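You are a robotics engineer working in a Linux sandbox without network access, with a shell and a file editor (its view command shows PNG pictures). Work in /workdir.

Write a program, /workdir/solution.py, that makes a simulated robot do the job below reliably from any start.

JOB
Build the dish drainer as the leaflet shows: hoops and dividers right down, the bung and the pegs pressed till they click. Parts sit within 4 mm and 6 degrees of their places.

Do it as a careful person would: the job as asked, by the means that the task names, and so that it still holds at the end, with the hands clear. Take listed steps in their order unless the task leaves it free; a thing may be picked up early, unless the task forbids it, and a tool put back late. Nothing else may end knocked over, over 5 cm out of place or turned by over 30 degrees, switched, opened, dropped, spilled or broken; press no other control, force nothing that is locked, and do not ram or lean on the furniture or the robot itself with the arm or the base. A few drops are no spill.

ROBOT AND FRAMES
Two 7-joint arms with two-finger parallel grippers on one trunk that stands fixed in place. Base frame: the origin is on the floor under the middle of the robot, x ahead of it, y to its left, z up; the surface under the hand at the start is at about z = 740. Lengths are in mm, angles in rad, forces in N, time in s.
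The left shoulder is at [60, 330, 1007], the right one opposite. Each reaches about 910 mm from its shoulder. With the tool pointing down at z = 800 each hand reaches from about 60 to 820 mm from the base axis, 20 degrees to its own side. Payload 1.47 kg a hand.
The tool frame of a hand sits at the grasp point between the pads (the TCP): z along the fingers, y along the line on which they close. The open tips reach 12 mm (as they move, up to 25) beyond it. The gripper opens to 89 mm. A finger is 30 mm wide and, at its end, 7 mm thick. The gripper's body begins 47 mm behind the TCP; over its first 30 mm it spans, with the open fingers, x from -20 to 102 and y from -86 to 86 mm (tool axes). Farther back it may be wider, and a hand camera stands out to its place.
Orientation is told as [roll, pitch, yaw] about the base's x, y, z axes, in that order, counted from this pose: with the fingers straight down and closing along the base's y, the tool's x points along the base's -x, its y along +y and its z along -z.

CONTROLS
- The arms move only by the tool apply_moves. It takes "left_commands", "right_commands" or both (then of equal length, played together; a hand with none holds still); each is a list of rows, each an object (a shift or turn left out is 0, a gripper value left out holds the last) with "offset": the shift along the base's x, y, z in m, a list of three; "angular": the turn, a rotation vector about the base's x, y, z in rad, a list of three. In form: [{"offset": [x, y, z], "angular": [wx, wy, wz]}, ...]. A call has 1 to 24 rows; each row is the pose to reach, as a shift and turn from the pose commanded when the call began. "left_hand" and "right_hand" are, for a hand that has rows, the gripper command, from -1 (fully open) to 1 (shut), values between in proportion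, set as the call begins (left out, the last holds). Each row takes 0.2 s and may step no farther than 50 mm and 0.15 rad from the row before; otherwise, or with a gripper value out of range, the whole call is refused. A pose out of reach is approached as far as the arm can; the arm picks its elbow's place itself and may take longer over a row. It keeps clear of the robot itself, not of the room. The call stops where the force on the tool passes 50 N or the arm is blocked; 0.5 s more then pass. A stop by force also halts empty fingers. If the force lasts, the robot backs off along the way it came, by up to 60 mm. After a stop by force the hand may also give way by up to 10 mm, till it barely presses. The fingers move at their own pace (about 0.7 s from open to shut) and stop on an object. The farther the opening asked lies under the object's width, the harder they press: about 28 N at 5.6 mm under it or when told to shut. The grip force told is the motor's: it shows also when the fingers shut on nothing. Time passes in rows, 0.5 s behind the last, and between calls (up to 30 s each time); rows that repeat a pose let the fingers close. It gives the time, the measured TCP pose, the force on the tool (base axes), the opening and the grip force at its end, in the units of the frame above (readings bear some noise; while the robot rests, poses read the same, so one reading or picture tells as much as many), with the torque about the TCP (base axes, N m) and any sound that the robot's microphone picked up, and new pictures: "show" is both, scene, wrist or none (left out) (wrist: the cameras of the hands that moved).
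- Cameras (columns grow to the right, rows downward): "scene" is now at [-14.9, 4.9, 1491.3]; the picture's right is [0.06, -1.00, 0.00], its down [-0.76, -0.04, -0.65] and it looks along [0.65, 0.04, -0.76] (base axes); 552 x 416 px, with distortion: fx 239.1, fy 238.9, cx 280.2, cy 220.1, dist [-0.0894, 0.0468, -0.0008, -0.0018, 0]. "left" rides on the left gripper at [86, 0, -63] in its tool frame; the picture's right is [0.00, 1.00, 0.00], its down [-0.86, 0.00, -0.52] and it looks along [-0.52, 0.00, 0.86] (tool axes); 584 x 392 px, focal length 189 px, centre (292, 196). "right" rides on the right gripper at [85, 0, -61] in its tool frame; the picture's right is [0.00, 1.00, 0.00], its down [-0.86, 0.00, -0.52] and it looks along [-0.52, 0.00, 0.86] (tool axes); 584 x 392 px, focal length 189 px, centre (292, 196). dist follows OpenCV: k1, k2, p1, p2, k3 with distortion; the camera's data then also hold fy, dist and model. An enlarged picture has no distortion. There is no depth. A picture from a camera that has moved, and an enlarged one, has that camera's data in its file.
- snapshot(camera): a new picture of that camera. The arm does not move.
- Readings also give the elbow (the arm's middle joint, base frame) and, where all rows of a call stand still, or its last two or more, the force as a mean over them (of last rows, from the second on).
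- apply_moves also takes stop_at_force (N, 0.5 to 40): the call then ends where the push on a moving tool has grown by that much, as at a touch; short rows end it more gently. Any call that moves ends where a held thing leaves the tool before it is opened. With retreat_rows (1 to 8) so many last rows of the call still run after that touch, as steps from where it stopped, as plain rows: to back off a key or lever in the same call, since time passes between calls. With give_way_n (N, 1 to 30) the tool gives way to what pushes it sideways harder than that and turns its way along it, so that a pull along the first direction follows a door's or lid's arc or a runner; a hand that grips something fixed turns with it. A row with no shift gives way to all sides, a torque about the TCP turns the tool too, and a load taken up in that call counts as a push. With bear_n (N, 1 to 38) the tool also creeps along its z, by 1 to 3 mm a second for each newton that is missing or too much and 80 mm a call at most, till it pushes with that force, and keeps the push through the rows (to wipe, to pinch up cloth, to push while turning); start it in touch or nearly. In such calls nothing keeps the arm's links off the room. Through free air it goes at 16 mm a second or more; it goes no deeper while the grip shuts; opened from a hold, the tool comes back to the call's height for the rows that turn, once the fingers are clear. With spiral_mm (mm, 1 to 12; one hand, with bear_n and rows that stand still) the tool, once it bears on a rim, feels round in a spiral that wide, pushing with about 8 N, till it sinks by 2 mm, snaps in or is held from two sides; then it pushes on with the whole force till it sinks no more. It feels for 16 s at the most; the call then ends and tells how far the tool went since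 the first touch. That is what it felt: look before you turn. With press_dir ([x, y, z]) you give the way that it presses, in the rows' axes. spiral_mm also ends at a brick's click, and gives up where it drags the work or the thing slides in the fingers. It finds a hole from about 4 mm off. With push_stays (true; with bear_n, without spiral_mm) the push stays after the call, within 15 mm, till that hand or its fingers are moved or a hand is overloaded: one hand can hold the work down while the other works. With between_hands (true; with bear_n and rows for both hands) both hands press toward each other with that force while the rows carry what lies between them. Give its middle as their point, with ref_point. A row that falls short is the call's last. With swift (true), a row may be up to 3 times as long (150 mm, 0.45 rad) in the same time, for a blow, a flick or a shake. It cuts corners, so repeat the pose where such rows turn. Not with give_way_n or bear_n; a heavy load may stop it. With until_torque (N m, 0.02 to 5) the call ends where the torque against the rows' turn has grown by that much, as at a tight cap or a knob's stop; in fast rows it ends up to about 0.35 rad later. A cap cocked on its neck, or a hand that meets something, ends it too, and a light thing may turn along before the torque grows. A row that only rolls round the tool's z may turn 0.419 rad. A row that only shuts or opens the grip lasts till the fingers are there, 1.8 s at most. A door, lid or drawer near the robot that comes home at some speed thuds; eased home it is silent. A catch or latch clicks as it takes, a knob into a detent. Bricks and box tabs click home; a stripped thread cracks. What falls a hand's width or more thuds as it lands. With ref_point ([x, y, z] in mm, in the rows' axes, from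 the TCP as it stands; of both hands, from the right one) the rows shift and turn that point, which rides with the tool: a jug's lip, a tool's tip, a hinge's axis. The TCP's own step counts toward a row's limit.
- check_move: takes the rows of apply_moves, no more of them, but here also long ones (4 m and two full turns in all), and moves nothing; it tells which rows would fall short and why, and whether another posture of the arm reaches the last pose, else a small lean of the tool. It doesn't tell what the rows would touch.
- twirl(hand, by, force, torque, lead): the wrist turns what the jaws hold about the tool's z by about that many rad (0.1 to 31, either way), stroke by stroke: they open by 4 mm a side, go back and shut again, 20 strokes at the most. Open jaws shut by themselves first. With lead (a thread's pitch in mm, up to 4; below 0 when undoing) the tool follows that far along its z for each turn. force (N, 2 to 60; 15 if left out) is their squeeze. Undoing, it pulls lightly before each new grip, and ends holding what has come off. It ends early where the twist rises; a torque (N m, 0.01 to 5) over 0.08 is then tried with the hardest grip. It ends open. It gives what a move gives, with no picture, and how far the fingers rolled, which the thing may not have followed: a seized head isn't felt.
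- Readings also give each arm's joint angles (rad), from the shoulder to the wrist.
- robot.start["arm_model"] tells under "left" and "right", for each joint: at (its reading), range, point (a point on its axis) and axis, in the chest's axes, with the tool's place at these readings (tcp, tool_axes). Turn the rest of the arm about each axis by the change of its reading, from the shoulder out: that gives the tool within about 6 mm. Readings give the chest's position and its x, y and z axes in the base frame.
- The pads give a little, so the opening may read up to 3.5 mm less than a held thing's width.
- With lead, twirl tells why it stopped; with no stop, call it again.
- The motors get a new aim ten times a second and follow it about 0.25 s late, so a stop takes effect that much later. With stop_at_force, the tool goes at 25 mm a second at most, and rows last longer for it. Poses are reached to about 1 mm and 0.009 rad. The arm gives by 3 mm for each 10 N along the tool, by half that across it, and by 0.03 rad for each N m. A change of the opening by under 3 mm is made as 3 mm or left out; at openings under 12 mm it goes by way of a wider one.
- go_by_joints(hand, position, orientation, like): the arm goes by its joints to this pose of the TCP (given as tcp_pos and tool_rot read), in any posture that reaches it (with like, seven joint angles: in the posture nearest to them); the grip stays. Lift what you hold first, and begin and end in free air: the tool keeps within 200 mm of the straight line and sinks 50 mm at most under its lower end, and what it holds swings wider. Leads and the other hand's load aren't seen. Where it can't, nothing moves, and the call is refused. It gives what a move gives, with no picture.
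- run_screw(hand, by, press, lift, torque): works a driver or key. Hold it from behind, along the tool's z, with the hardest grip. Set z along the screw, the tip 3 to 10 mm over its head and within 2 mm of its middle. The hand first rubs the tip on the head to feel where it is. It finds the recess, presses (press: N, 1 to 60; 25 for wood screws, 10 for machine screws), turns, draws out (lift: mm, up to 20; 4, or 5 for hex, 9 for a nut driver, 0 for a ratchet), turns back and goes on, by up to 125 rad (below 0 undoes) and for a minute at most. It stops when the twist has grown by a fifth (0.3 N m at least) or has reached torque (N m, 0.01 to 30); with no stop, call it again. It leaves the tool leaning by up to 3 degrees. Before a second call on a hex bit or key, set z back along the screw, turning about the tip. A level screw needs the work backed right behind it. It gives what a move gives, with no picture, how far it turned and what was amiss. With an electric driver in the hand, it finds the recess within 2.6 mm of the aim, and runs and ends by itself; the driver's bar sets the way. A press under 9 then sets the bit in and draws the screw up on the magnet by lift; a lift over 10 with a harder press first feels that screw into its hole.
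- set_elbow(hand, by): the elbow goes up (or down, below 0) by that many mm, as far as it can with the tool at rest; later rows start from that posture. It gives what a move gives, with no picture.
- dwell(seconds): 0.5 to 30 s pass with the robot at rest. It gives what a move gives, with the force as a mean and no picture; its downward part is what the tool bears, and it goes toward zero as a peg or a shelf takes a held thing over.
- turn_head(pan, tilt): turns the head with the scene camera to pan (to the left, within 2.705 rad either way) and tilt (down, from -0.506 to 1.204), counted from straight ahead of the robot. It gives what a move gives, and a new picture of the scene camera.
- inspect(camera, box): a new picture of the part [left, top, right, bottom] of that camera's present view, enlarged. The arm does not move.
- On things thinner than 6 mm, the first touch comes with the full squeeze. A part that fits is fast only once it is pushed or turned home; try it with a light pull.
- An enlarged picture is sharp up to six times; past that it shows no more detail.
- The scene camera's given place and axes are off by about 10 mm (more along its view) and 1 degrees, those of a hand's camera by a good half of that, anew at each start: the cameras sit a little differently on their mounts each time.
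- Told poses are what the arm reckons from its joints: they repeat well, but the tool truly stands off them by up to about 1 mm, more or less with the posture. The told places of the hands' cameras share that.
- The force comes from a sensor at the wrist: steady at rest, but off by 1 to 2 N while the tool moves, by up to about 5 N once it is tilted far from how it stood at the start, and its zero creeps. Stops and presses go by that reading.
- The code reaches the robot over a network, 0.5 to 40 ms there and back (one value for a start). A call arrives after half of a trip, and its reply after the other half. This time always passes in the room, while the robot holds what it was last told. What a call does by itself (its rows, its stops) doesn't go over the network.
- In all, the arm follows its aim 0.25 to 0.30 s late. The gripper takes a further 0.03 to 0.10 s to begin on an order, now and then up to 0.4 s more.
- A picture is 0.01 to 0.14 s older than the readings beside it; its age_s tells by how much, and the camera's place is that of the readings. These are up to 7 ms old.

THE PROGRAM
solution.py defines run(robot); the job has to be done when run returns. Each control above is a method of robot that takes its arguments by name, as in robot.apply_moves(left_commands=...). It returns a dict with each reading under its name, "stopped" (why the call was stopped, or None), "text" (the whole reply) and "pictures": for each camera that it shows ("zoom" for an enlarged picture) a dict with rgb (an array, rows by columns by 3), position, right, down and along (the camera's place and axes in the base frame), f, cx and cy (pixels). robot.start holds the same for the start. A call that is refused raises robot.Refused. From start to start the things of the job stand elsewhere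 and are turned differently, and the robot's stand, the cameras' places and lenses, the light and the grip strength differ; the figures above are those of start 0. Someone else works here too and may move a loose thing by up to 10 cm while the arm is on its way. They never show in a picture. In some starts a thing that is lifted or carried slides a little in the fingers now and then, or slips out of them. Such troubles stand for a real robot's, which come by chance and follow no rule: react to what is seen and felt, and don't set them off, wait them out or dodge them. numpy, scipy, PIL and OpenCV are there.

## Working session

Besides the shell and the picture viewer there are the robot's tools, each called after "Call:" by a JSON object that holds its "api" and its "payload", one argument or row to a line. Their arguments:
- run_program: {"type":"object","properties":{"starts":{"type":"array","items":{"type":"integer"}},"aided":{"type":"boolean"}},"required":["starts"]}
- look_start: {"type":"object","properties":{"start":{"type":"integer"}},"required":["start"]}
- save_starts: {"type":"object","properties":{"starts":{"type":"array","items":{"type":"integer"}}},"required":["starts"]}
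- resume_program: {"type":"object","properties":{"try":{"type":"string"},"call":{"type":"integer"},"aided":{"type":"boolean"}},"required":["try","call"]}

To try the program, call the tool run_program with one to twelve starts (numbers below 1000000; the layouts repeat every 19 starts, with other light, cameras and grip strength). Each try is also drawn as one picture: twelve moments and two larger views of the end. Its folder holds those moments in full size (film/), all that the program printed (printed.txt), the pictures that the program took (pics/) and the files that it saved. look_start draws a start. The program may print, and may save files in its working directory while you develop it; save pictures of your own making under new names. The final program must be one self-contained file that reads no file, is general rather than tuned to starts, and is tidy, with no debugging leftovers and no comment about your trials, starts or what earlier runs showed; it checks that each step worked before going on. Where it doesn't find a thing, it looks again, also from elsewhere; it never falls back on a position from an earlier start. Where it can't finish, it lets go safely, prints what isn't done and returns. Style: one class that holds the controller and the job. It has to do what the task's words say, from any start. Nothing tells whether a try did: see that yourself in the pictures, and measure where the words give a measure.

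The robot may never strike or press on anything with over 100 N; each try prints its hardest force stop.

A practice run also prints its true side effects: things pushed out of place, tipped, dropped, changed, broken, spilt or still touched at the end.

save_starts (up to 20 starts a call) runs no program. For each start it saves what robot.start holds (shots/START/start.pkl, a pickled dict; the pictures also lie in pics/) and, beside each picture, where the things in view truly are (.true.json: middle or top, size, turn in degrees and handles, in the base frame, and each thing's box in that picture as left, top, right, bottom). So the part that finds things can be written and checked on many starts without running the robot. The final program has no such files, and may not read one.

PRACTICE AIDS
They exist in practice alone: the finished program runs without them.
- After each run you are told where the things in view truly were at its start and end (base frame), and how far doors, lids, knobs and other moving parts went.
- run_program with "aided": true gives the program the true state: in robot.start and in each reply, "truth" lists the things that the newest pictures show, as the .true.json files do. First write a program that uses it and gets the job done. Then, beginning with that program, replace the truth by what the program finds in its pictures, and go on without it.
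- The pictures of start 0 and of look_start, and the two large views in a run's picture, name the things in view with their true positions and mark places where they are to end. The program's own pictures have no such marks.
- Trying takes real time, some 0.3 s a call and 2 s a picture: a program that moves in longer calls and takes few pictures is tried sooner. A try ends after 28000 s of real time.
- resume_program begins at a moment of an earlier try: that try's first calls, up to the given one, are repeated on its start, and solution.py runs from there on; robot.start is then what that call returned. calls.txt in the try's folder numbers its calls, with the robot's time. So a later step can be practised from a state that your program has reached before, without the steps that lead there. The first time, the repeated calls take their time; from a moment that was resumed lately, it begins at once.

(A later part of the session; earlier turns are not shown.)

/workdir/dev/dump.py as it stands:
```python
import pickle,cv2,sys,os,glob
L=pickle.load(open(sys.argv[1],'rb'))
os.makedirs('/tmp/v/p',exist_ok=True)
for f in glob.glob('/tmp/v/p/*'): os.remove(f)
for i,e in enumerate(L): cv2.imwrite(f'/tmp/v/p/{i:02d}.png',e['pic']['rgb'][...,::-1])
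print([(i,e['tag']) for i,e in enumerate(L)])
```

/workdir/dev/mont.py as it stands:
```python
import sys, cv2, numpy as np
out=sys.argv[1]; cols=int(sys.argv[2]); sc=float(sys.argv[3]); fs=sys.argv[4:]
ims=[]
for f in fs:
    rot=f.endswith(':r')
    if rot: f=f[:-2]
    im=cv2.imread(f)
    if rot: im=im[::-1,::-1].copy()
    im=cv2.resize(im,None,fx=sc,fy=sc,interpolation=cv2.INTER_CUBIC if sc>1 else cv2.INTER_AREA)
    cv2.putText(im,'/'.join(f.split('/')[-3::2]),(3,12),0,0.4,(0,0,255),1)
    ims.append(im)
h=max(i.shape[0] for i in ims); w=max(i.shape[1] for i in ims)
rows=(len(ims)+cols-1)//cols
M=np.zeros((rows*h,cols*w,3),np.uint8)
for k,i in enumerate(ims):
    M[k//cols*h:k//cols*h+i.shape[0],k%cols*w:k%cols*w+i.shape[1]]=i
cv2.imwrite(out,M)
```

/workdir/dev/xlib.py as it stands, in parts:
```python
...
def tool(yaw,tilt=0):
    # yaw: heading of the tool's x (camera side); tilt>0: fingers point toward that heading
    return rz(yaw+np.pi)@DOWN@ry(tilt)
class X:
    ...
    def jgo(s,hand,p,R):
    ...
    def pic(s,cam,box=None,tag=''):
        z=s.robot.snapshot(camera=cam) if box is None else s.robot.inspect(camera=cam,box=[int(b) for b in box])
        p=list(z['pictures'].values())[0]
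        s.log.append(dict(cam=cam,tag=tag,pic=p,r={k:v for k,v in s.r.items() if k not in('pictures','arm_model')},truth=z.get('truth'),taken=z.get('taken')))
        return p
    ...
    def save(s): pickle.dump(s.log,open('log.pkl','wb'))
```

```bash
cd /workdir; cat dev/ba0.py; cat dev/ba1.py; python3 dev/mont.py /tmp/m.png 3 1 shots/0/pics/000_scene.png shots/1/pics/000_scene.png shots/2/pics/000_scene.png shots/6/pics/000_scene.png shots/7/pics/000_scene.png shots/16/pics/000_scene.png; python3 dev/dump.py runs/006_start4/log.pkl; ls runs/006_start4; head -c 1500 shots/0/pics/000_scene.true.json
```

```text
import pickle,cv2,numpy as np,sys
sys.path.insert(0,'dev')
from xlib import *
from scipy.optimize import least_squares
from scipy.ndimage import map_coordinates
np.set_printoptions(precision=2,suppress=True,linewidth=170)
L=pickle.load(open('runs/005_start4/log.pkl','rb'))
def cam(p):
    M=np.array([p['right'],p['down'],p['along']]).T
    u,_,vt=np.linalg.svd(M); return np.array(p['position']),u@vt
def proj(p,P,m=np.zeros(6)):
    C,R=cam(p); C=C+R@m[:3]; R=R@Rot.from_rotvec(m[3:]).as_matrix()
    v=(P-C)@R; return p['f']*v[...,:2]/v[...,2:]+[p['cx'],p['cy']]
if __name__=='__main__':
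    for e in L[1:]:
        h=e['cam']; C,R=cam(e['pic']); t=np.array(e['r'][h+'_tcp_pos']); Rt=Rot.from_euler('xyz',e['r'][h+'_tool_rot']).as_matrix()@DOWN
        print(h,Rt.T@(C-t),1000*(Rt.T@R[:,2]),1000*(Rt.T@R[:,0]),e['pic']['f'],e['pic']['cx'],e['pic']['cy'])
from ba0 import *
loc=np.array([[x,y] for y in(-6.5,86.5) for x in (-120,-85,-50,-15,20)]+[[122,-75]],float); rad=np.r_[[6.5]*10,10]
B=np.array([577,16.]); yaw=np.radians(-91)
W=np.c_[B+loc@rz(yaw)[:2,:2].T,np.full(11,775.)]
obs=[]
for i,e in enumerate(L):
    if e['tag']!='base': continue
    g=e['pic']['rgb'].astype(float).mean(2)
    bg=cv2.morphologyEx(g,cv2.MORPH_CLOSE,np.ones((45,45)))
    bg=cv2.morphologyEx(g,cv2.MORPH_CLOSE,np.ones((35,35)))
    n,lab,st,cen=cv2.connectedComponentsWithStats((g<0.6*bg).astype(np.uint8))
    U=proj(e['pic'],W)
    for k,u in enumerate(U):
        d=np.linalg.norm(cen[1:]+.5-u,axis=1); j=d.argmin()+1
        if d.min()>9 or st[j,4]>900 or st[j,4]<15: continue
        c=cen[j]; a=np.linspace(0,2*np.pi,32,endpoint=False); r=np.arange(0,max(st[j,2:4])/2+4,0.1)
        X=c[0]+np.outer(np.cos(a),r); Y=c[1]+np.outer(np.sin(a),r)
        if X.min()<0 or Y.min()<0 or X.max()>583 or Y.max()>391: continue
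        pr=map_coordinates(g,[Y,X],order=3); gr=np.gradient(pr,axis=1); m=gr.argmax(1)
        pts=np.c_[X[range(32),m],Y[range(32),m]]+.5
        obs.append((i,k,pts))
print(len(obs))
def unpack(x): return x[:22].reshape(11,2),x[22],{'left':x[23:29],'right':x[29:35]},x[35:37]
def res(x,det=False):
    H,z,M,rr=unpack(x); out=[]
    for i,k,pts in obs:
        p=L[i]['pic']; m=M[L[i]['cam']]; C,R=cam(p); C=C+R@m[:3]; R=R@Rot.from_rotvec(m[3:]).as_matrix()
        d=np.c_[(pts-[p['cx'],p['cy']])/p['f'],np.ones(len(pts))]@R.T
        Q=C+d*((z-C[2])/d[:,2:]); out.append(np.linalg.norm(Q[:,:2]-H[k],axis=1)-rr[k//10] if not det else np.r_[i,k,Q[:,:2].mean(0)-H[k]])
    return np.array(out) if det else np.concatenate(out)
x0=np.r_[W[:,:2].ravel(),775,np.zeros(12),6.5,10]
s=least_squares(res,x0,loss='soft_l1',f_scale=0.3,x_scale='jac')
H,z,M,rr=unpack(s.x); print('z',z,'rad',rr,'rms',np.median(np.abs(s.fun)))
for h in M: print(h,M[h][:3],np.degrees(M[h][3:]))
ax=H[4]-H[0]+H[9]-H[5]; yaw=np.arctan2(ax[1],ax[0]); print(np.degrees(yaw))
print((H-B)@rz(yaw)[:2,:2])
D=res(s.x,True)
for i in sorted(set(D[:,0])): print(int(i),(D[:,0]==i).sum(),D[D[:,0]==i,2:].mean(0),D[D[:,0]==i,2:].std(0))
pickle.dump((H,z,M,yaw),open('dev/ba1.pkl','wb'))
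[(0, 'bung pre'), (1, 'bung held'), (2, 'bung hover'), (3, 'bung'), (4, 'bung done'), (5, 'hoop pre'), (6, 'hoop held'), (7, 'hoop hover'), (8, 'hoop'), (9, 'hoop done'), (10, 'caddy pre'), (11, 'caddy held'), (12, 'caddy hover'), (13, 'caddy'), (14, 'caddy done'), (15, 'div pre'), (16, 'div held'), (17, 'div hover'), (18, 'div'), (19, 'div done'), (20, 'peg pre'), (21, 'peg held'), (22, 'peg hover'), (23, 'peg'), (24, 'peg done'), (25, 'end')]
calls.txt
film
film.png
log.pkl
pics
printed.txt
solution.py
{"time_s": 0.0, "things": [{"name": "drainer base", "centre": [588.0, 60.0, 769.0], "size": [300.0, 220.0, 35.0], "yaw": -170.0, "tilt": 0, "foot_top_z": [752.0, 787.0], "box": [246, 194, 312, 263]}, {"name": "plate hoop", "centre": [680.0, 308.0, 802.0], "size": [12.0, 105.0, 99.0], "yaw": -90.0, "tilt": 0, "foot_top_z": [752.0, 851.0], "box": [210, 188, 218, 216]}, {"name": "plate hoop", "centre": [679.0, 351.0, 802.0], "size": [12.0, 105.0, 99.0], "yaw": -90.0, "tilt": 0, "foot_top_z": [752.0, 851.0], "box": [200, 188, 211, 216]}, {"name": "plate hoop", "centre": [679.0, 394.0, 802.0], "size": [12.0, 105.0, 99.0], "yaw": -90.0, "tilt": 0, "foot_top_z": [752.0, 851.0], "box": [190, 188, 201, 216]}, {"name": "plate hoop", "centre": [679.0, 437.0, 802.0], "size": [12.0, 105.0, 99.0], "yaw": -90.0, "tilt": 0, "foot_top_z": [752.0, 851.0], "box": [179, 189, 191, 216]}, {"name": "plate hoop", "centre": [679.0, 480.0, 802.0], "size": [12.0, 105.0, 99.0], "yaw": -90.0, "tilt": 0, "foot_top_z": [752.0, 851.0], "box": [168, 189, 180, 216]}, {"name": "flatware caddy", "centre": [592.0, -233.0, 792.0], "size": [55.0, 105.0, 80.0], "yaw": 26.0, "tilt": 0, "foot_top_z": [752.0, 832.0], "box": [335, 206, 369, 238]}, {"name": "caddy divider", "centre": [524.0, 332.0, 800.0], "size":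 [47.0, 4.0, 96.0], "yaw": -90.0, "tilt": 0, "foot_top_z": [752.0, 848.0], "box": [193, 223, 210, 238]}, {"name": "caddy divider", "centre": [524.0, 412.0, 800.0], "size": [47.0, 4.0, 96.0], "yaw": -90.0, "tilt
```

View /tmp/m.png

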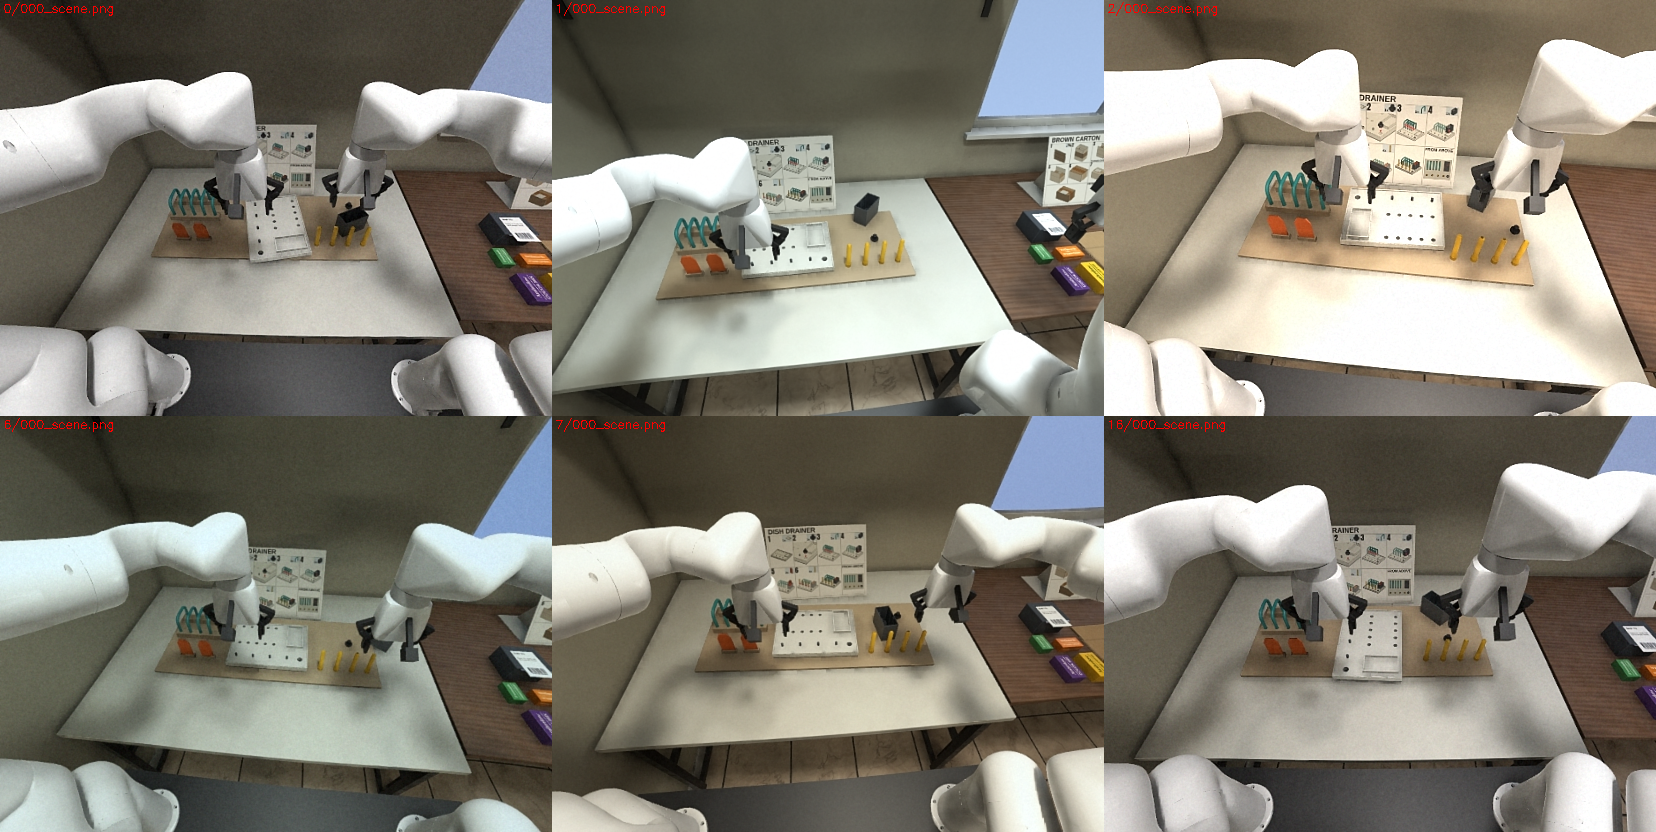

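```bash
cd /workdir; python3 dev/mont.py /tmp/m.png 3 1 /tmp/v/p/{00,01,02,05,06,07,10,11,12}.png;  python3 dev/mont.py /tmp/m2.png 3 1 /tmp/v/p/{15,16,17,20,21,22,03,08,25}.png; cat dev/e2.py
```

```text
def run(robot):
    x=X(robot); d=np.radians
    yaw=d(-90.578); Rb=rz(yaw)
    def B(a,b,z): return np.array([577,16,0])+Rb@[a,b,z]
    def g(gap): return 1-2*gap/89
    def snd():
        return [l for l in x.r['text'].split('\n') if ':' not in l or 'sound' in l or 'hear' in l]
    def probe(hand,p,R,z0,z1,dz,fmax):
        for z in np.arange(z0,z1-.01,-dz):
            x.r=robot.apply_moves(**{hand+'_commands':[{'offset':[0,0,-dz/1000]}]})
            print('  ',z,x.r[hand+'_tcp_pos'],x.r[hand+'_wrist_force'],x.r[hand+'_wrist_torque'],x.r['stopped'],snd())
            if x.r[hand+'_wrist_force'][2]>fmax or x.r['stopped']: break
    def up(hand,dz,grip=None): x.go(hand,x.pose(hand)[0]+[0,0,dz],grip=grip)
    def fingers(hand,v):
        x.r=robot.apply_moves(**{hand+'_commands':[{}],hand+'_hand':v}); print('grip',x.r[hand+'_finger_gap'],x.r[hand+'_gripper_force'],x.r[hand+'_wrist_force'],x.r['time_s'])
    def truth(hand):
        print([(t['name'],t['centre'],t['yaw'],t['tilt']) for t in x.log[-1]['truth'] ] if isinstance(x.log[-1]['truth'],list) else x.log[-1]['truth'])
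    def look(hand,P,z,tag):
        x.r=robot.dwell(seconds=0.5); x.zoom_at(hand,P,z,tag)
    def scene(P,tag):
        p=robot.start['pictures']['scene']; v=np.array([p['right'],p['down'],p['along']])@(P-p['position']); u=p['f']*v[:2]/v[2]+[p['cx'],p['cy']]
        x.pic('scene',np.r_[u-[46,35],u+[46,35]],tag)
    x.jgo('left',[280,400,1050],tool(d(90)))
    h='right'
    # bung
    R=tool(0); x.jgo(h,[583.6,-395.1,900],R); fingers(h,g(40)); x.go(h,[583.6,-395.1,792.5],R); look(h,[583.6,-395.1,767],3,'bung pre'); fingers(h,1)
    x.go(h,[583.6,-395.1,930],R); look(h,[583.6,-395.1,905],4,'bung held')
    R=tool(d(-90)); p=B(123.45,-70.6,0); x.jgo(h,p+[0,0,930],R); x.go(h,p+[0,0,820],R); x.go(h,p+[0,0,820],R); look(h,p+[0,0,785],3,'bung hover'); scene(p+[0,0,800],'bung')
    probe(h,p,R,818,795,2,42); fingers(h,g(40)); up(h,130); look(h,p+[0,0,785],3,'bung done')
    x.jgo(h,[280,-400,1050],tool(d(-90)))
    # hoop
    h='left'; R=tool(d(-0.76)); x.jgo(h,[658.3,217.8,930],R); fingers(h,g(35)); x.go(h,[658.3,217.8,857],R); look(h,[658.3,217.8,820],1.3,'hoop pre'); fingers(h,1)
    x.go(h,[658.3,217.8,990],R); look(h,[658.3,217.8,950],1.3,'hoop held')
    R=tool(d(-0.578)); p=B(-116.85,41.8,0); x.go(h,p+[0,0,990],R); x.go(h,p+[0,0,885],R); x.go(h,p+[0,0,885],R); look(h,p+[45,0,790],2,'hoop hover'); scene(p+[0,0,820],'hoop')
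    probe(h,p,R,883,850,2,30); fingers(h,g(30)); up(h,100); look(h,p+[0,0,810],2,'hoop done')
    x.jgo(h,[280,400,1050],tool(d(90)))
    # caddy
    h='right'; R=tool(d(4.72)); x.jgo(h,[713,-331.4,900],R); fingers(h,-1); x.go(h,[713,-331.4,830],R); look(h,[713,-331.4,800],1,'caddy pre'); fingers(h,1)
    x.go(h,[713,-331.4,990],R); look(h,[713,-331.4,950],1,'caddy held')
    R=tool(d(-0.578)); p=B(101,42,0); x.go(h,p+[0,0,990],R); x.go(h,p+[0,0,875],R); x.go(h,p+[0,0,875],R); look(h,p+[45,0,790],1.2,'caddy hover'); scene(p+[0,0,820],'caddy')
    probe(h,p,R,873,840,2,20); fingers(h,-1); up(h,100); look(h,p+[0,0,810],2,'caddy done')
    x.jgo(h,[280,-400,1050],tool(d(-90)))
    # divider
    h='left'; R=tool(d(-90.4)); x.jgo(h,[503.4,245.5,930],R); fingers(h,g(30)); x.go(h,[503.4,245.5,858],R); look(h,[503.4,245.5,820],1.5,'div pre'); fingers(h,1)
    x.go(h,[503.4,245.5,1000],R); look(h,[503.4,245.5,950],1.5,'div held')
    R=tool(d(-90.578)); p=B(101,42-17,0); x.go(h,p+[0,0,1000],R); x.go(h,p+[0,0,970],R); x.go(h,p+[0,0,970],R); look(h,p+[0,0,870],2,'div hover'); scene(p+[0,0,870],'div')
    probe(h,p,R,966,870,4,20); fingers(h,g(25)); up(h,80); look(h,p+[0,0,850],2,'div done')
    x.jgo(h,[280,400,1050],tool(d(90)))
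    # peg
    h='right'; R=tool(d(0)); x.jgo(h,[483.75,-241.6,930],R); fingers(h,g(40)); x.go(h,[483.75,-241.6,845],R); look(h,[483.75,-241.6,800],1.5,'peg pre'); fingers(h,1)
    x.go(h,[483.75,-241.6,1000],R); look(h,[483.75,-241.6,950],1.5,'peg held')
    R=tool(d(-90)); p=B(10.9,-70.15,0); x.jgo(h,p+[0,0,1000],R); x.go(h,p+[0,0,885],R); x.go(h,p+[0,0,885],R); look(h,p+[0,0,800],2,'peg hover'); scene(p+[0,0,820],'peg')
    probe(h,p,R,883,850,2,42); fingers(h,g(40)); up(h,100); look(h,p+[0,0,820],2,'peg done')
    x.jgo(h,[280,-400,1050],tool(d(-90)))
    scene(B(0,0,800),'end'); print(x.log[-1]['truth'])
    x.save()
```

View /tmp/m.png

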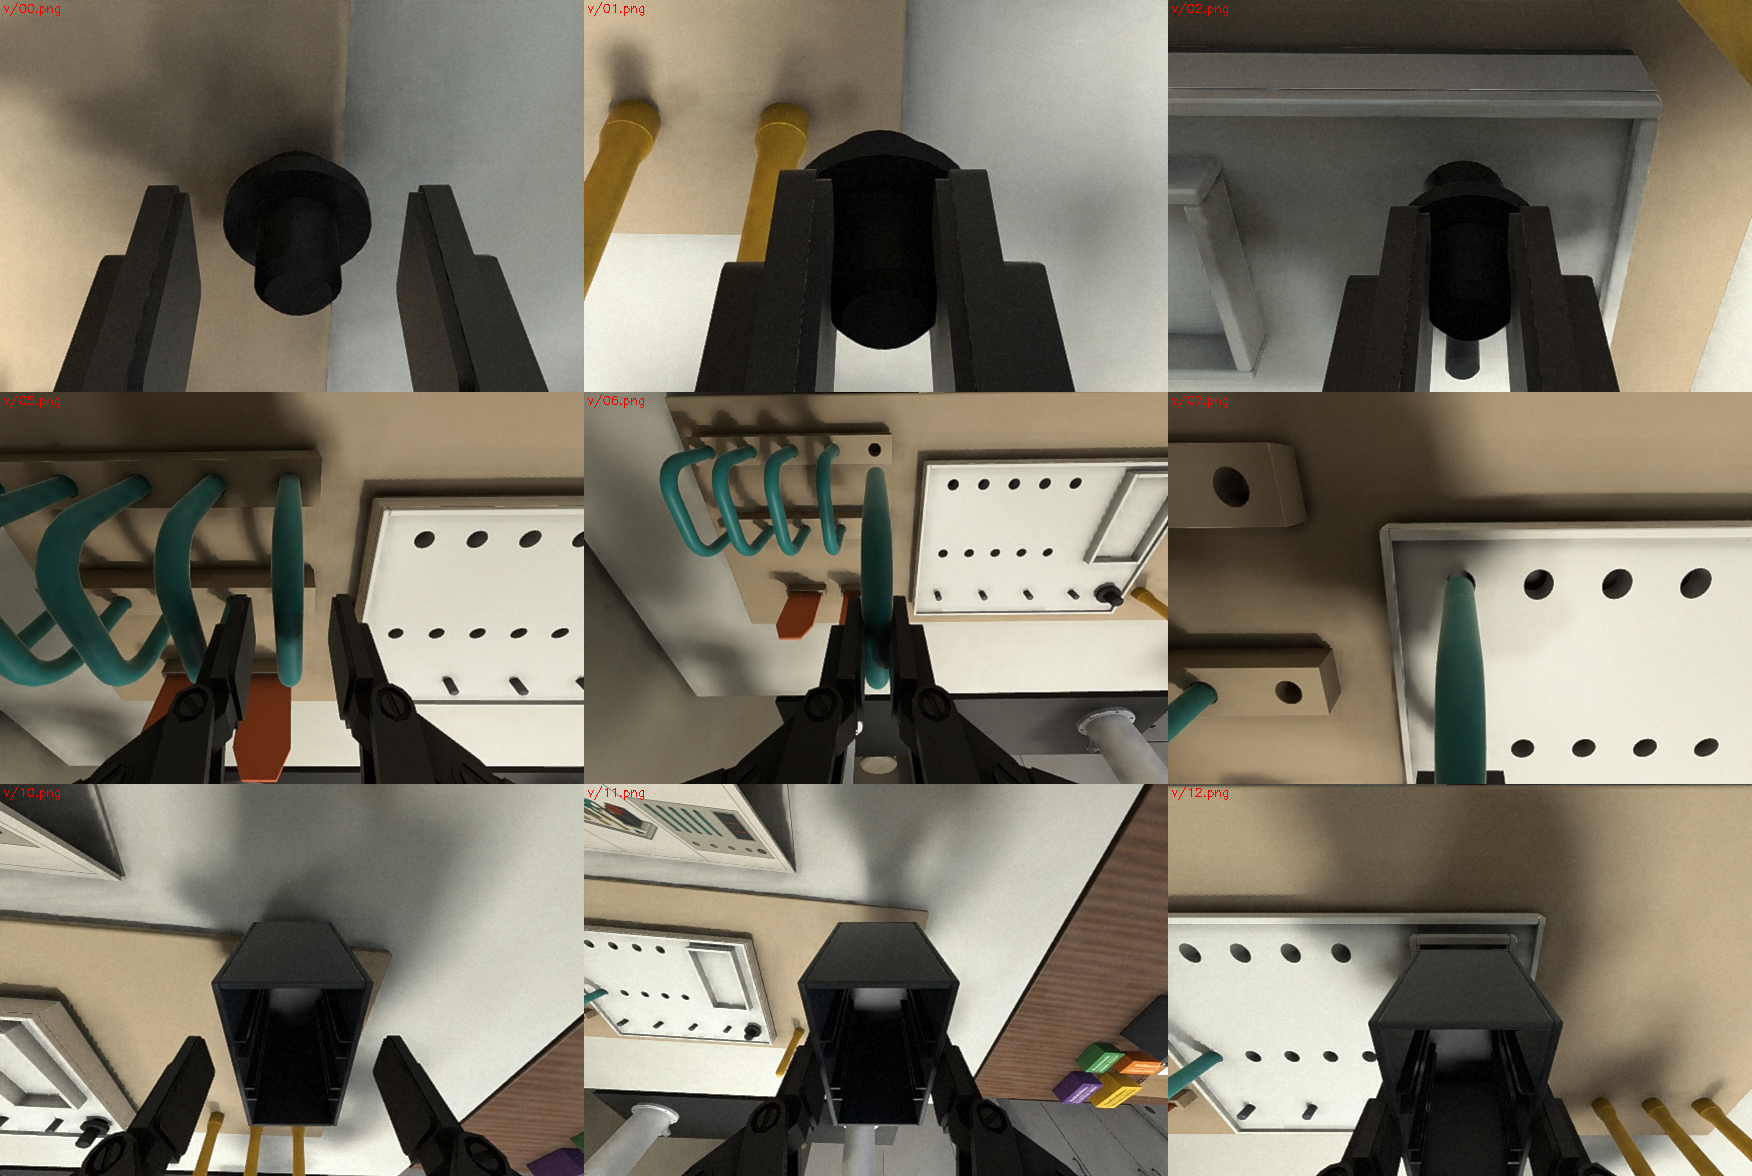

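View /tmp/m2.png

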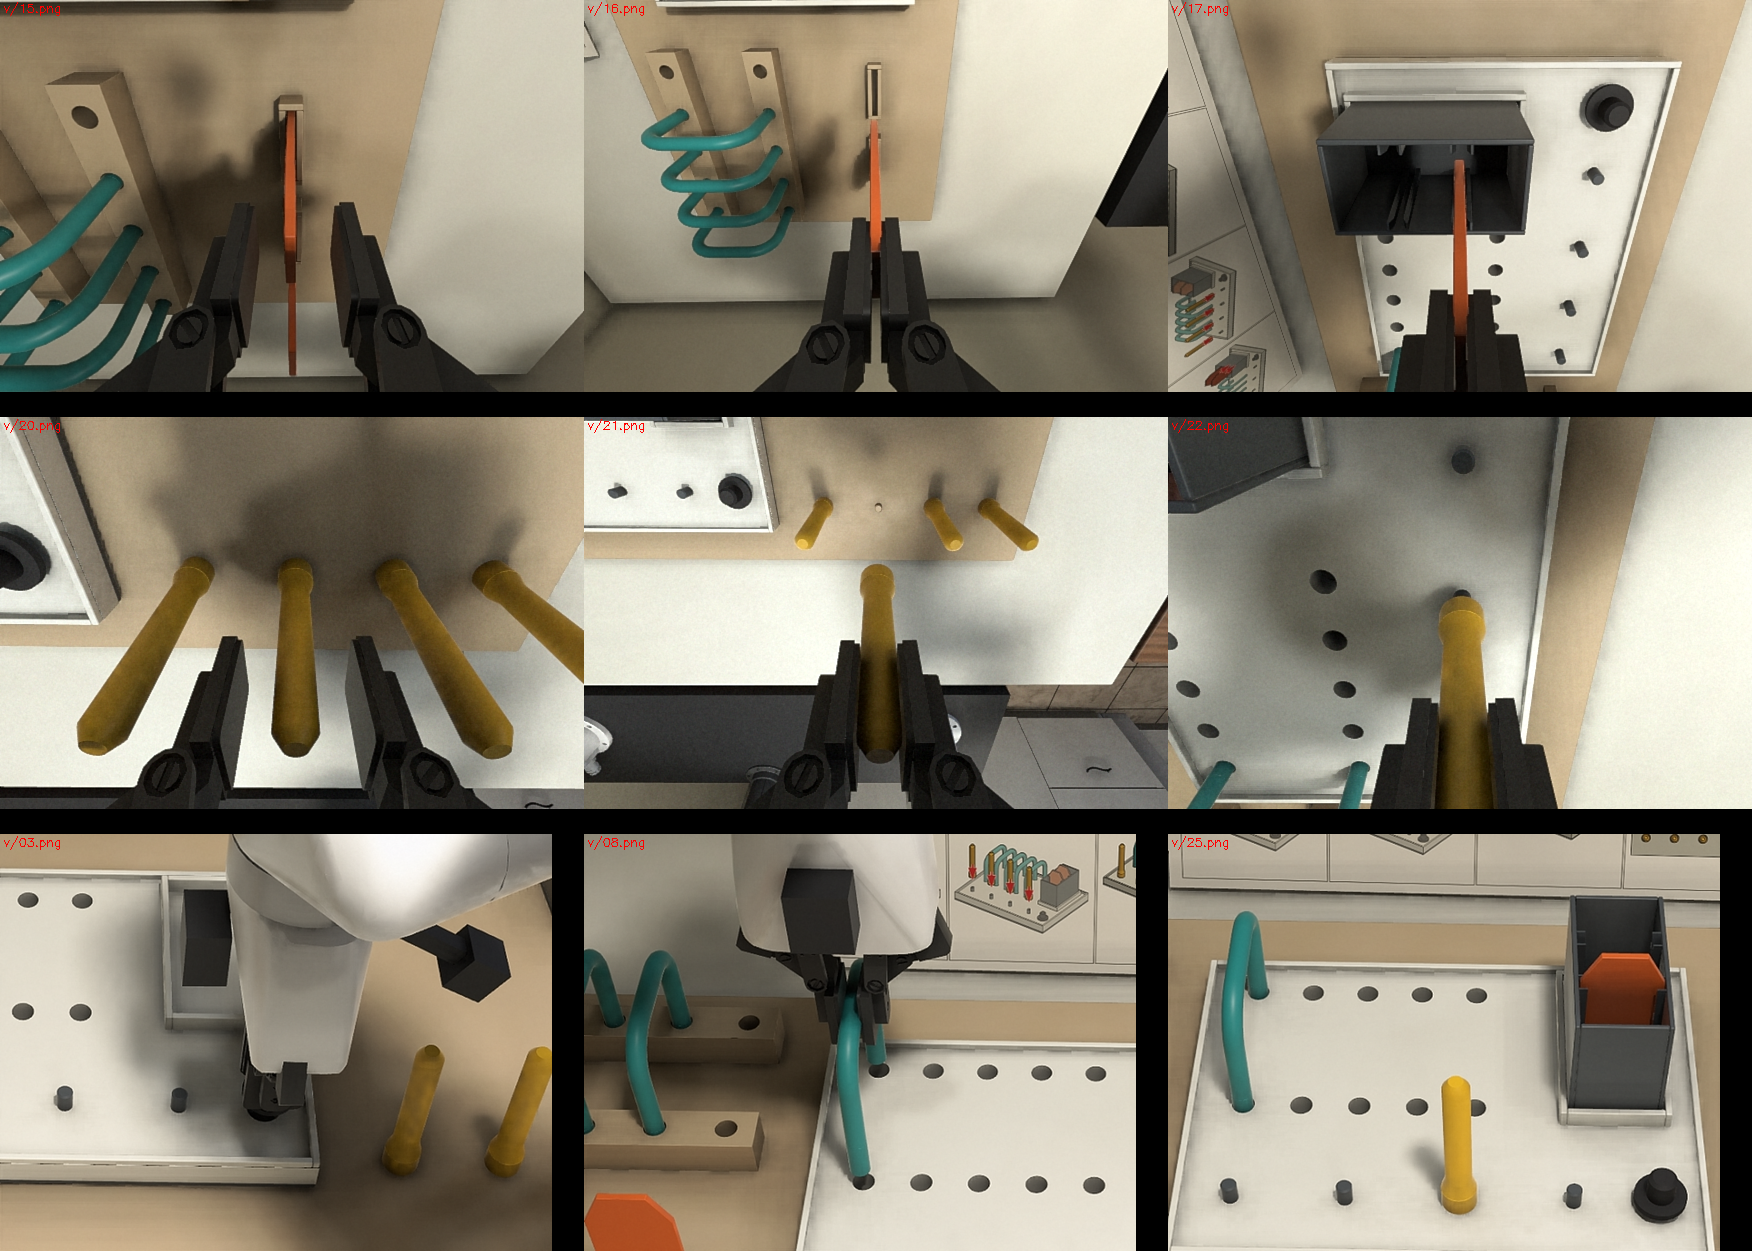

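```bash
cd /workdir; cat > dev/e4.py <<'E'
def run(robot):
    x=X(robot)
    import io,contextlib
    with contextlib.redirect_stdout(io.StringIO()):
        a=x.jgo('left',[250,400,1080],tool(0)); b=x.jgo('right',[250,-400,1080],tool(0))
    p=robot.start['pictures']['scene']; v=np.array([p['right'],p['down'],p['along']])@(np.array([630,40,780])-p['position']); u=p['f']*v[:2]/v[2]+[p['cx'],p['cy']]
    for du in (-120,0,120):
        z=x.pic('scene',np.r_[u+[du-79,-60],u+[du+79,60]],'tile')
    x.log.append(dict(cam='scene',tag='start',pic=p,r=None))
    print(a,b,x.r['time_s'],x.r['left_joint angles'],x.r['right_joint angles'])
    x.save()
E
cat dev/xlib.py dev/e4.py > solution.py
```

```text
(no output)
```

Call:
{"api": "run_program", "payload": {
  "starts": [19]
}}

```text
start 19: the program ran to its end; ended at 7 s after 5 calls; force stops 0; side effects: none; picture: runs/008_start19/film.png
truly, at the start (base frame, mm): drainer base middle [588.0, 60.0, 769.0], turned -170.0 degrees; plate hoop middle [680.0, 308.0, 802.0], turned -90.0 degrees; plate hoop middle [679.0, 351.0, 802.0], turned -90.0 degrees; plate hoop middle [679.0, 394.0, 802.0], turned -90.0 degrees; plate hoop middle [679.0, 437.0, 802.0], turned -90.0 degrees; plate hoop middle [679.0, 480.0, 802.0], turned -90.0 degrees; flatware caddy middle [592.0, -233.0, 792.0], turned 26.0 degrees; caddy divider middle [524.0, 332.0, 800.0], turned -90.0 degrees; caddy divider middle [524.0, 412.0, 800.0], turned -90.0 degrees; glass peg middle [511.0, -98.0, 803.0], turned -90.0 degrees; glass peg middle [511.0, -156.0, 803.0], turned -90.0 degrees; glass peg middle [512.0, -214.0, 803.0], turned -90.0 degrees; glass peg middle [512.0, -272.0, 803.0], turned -90.0 degrees; drain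 bung middle [704.0, -247.0, 767.0], turned 45.0 degrees; beige kit board middle [610.0, 103.0, 758.0], turned -90.0 degrees
truly, at the end (base frame, mm): drainer base middle [588.0, 60.0, 769.0], turned -170.0 degrees; plate hoop middle [680.0, 308.0, 802.0], turned -90.0 degrees; plate hoop middle [679.0, 351.0, 802.0], turned -90.0 degrees; plate hoop middle [679.0, 394.0, 802.0], turned -90.0 degrees; plate hoop middle [679.0, 437.0, 802.0], turned -90.0 degrees; plate hoop middle [679.0, 480.0, 802.0], turned -90.0 degrees; flatware caddy middle [592.0, -233.0, 792.0], turned 26.0 degrees; caddy divider middle [524.0, 332.0, 800.0], turned -90.0 degrees; caddy divider middle [524.0, 412.0, 800.0], turned -90.0 degrees; glass peg middle [511.0, -98.0, 803.0], turned -90.0 degrees; glass peg middle [511.0, -156.0, 803.0], turned -90.0 degrees; glass peg middle [512.0, -214.0, 803.0], turned -90.0 degrees; glass peg middle [512.0, -272.0, 803.0], turned -90.0 degrees; drain bung middle [704.0, -247.0, 767.0], turned 45.0 degrees
True True 6.5 [-0.347, -0.949, -0.003, 2.435, -0.002, 1.658, -0.349] [-0.332, -0.956, -0.01, 2.438, -0.009, 1.656, -0.339]
```

```bash
cd /workdir; python3 - <<'E'
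import pickle,numpy as np
L=pickle.load(open('runs/008_start19/log.pkl','rb'))
for e in L:
    p=e['pic']; print({k:(v if k!='rgb' else v.shape) for k,v in p.items()})
E
python3 dev/dump.py runs/008_start19/log.pkl; python3 dev/mont.py /tmp/m.png 3 1 /tmp/v/p/0[012].png; cat runs/008_start19/calls.txt
```

```text
{'position': array([ -10.5,   14.9, 1499.6]), 'right': array([ 0.1615, -0.9869,  0.    ]), 'down': array([-0.6884, -0.1127, -0.7165]), 'along': array([ 0.7071,  0.1158, -0.6975]), 'f': 851.4, 'cx': 619.0, 'cy': 142.2, 'age_s': 0.041, 'rgb': (417, 552, 3)}
{'position': array([ -10.4,   15. , 1499.6]), 'right': array([ 0.1615, -0.9869,  0.    ]), 'down': array([-0.6884, -0.1127, -0.7165]), 'along': array([ 0.7071,  0.1157, -0.6976]), 'f': 863.8, 'cx': 202.2, 'cy': 142.1, 'age_s': 0.037, 'rgb': (417, 552, 3)}
{'position': array([ -10.4,   15. , 1499.6]), 'right': array([ 0.1615, -0.9869,  0.    ]), 'down': array([-0.6884, -0.1127, -0.7165]), 'along': array([ 0.7071,  0.1157, -0.6975]), 'f': 831.2, 'cx': -203.7, 'cy': 142.9, 'age_s': 0.034, 'rgb': (417, 552, 3)}
{'position': array([ -10.5,   14.9, 1499.6]), 'right': array([ 0.1619, -0.9868,  0.    ]), 'down': array([-0.6883, -0.1129, -0.7166]), 'along': array([ 0.7071,  0.116 , -0.6975]), 'f': 254.0, 'cx': 280.2, 'cy': 220.1, 'fy': 253.7, 'dist': array([-0.0894,  0.0468, -0.0008, -0.0018,  0.    ]), 'model': 'radial', 'age_s': 0.041, 'rgb': (416, 552, 3)}
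[(0, 'tile'), (1, 'tile'), (2, 'tile'), (3, 'start')]
1 3.4 s go_by_joints
2 6.5 s go_by_joints
3 6.5 s inspect
4 6.5 s inspect
5 6.5 s inspect
```

View /tmp/m.png

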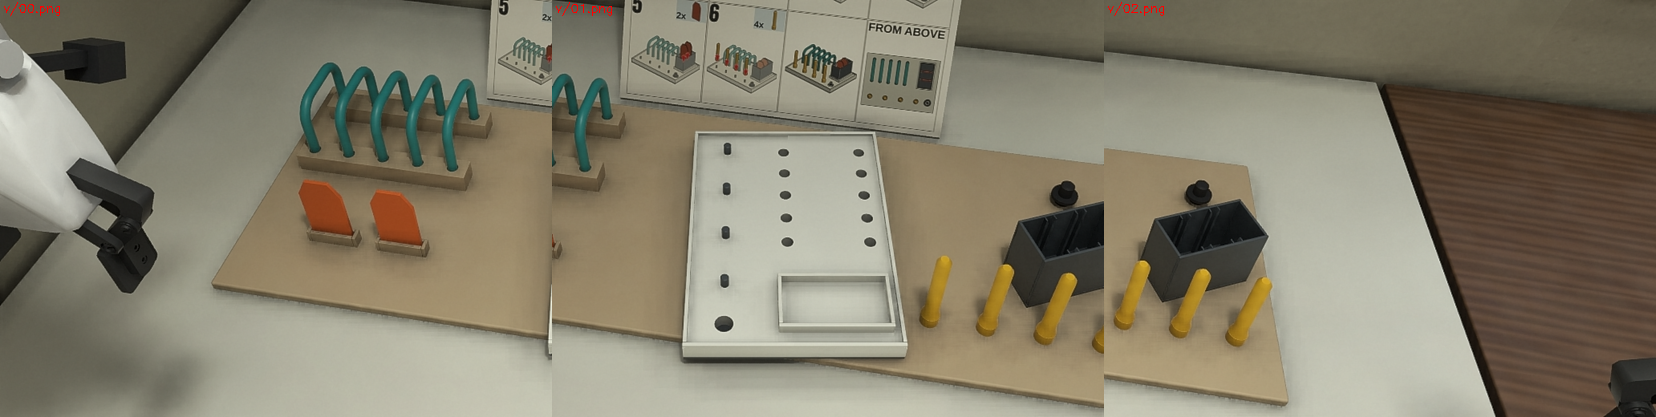

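```bash
cd /workdir; sed -i 's/\[250,400,1080\]/[220,400,1110]/; s/\[250,-400,1080\]/[220,-400,1110]/; s/^    print(a,b.*/    print(a,b)/' dev/e4.py; cat dev/xlib.py dev/e4.py > solution.py
```

```text
(no output)
```

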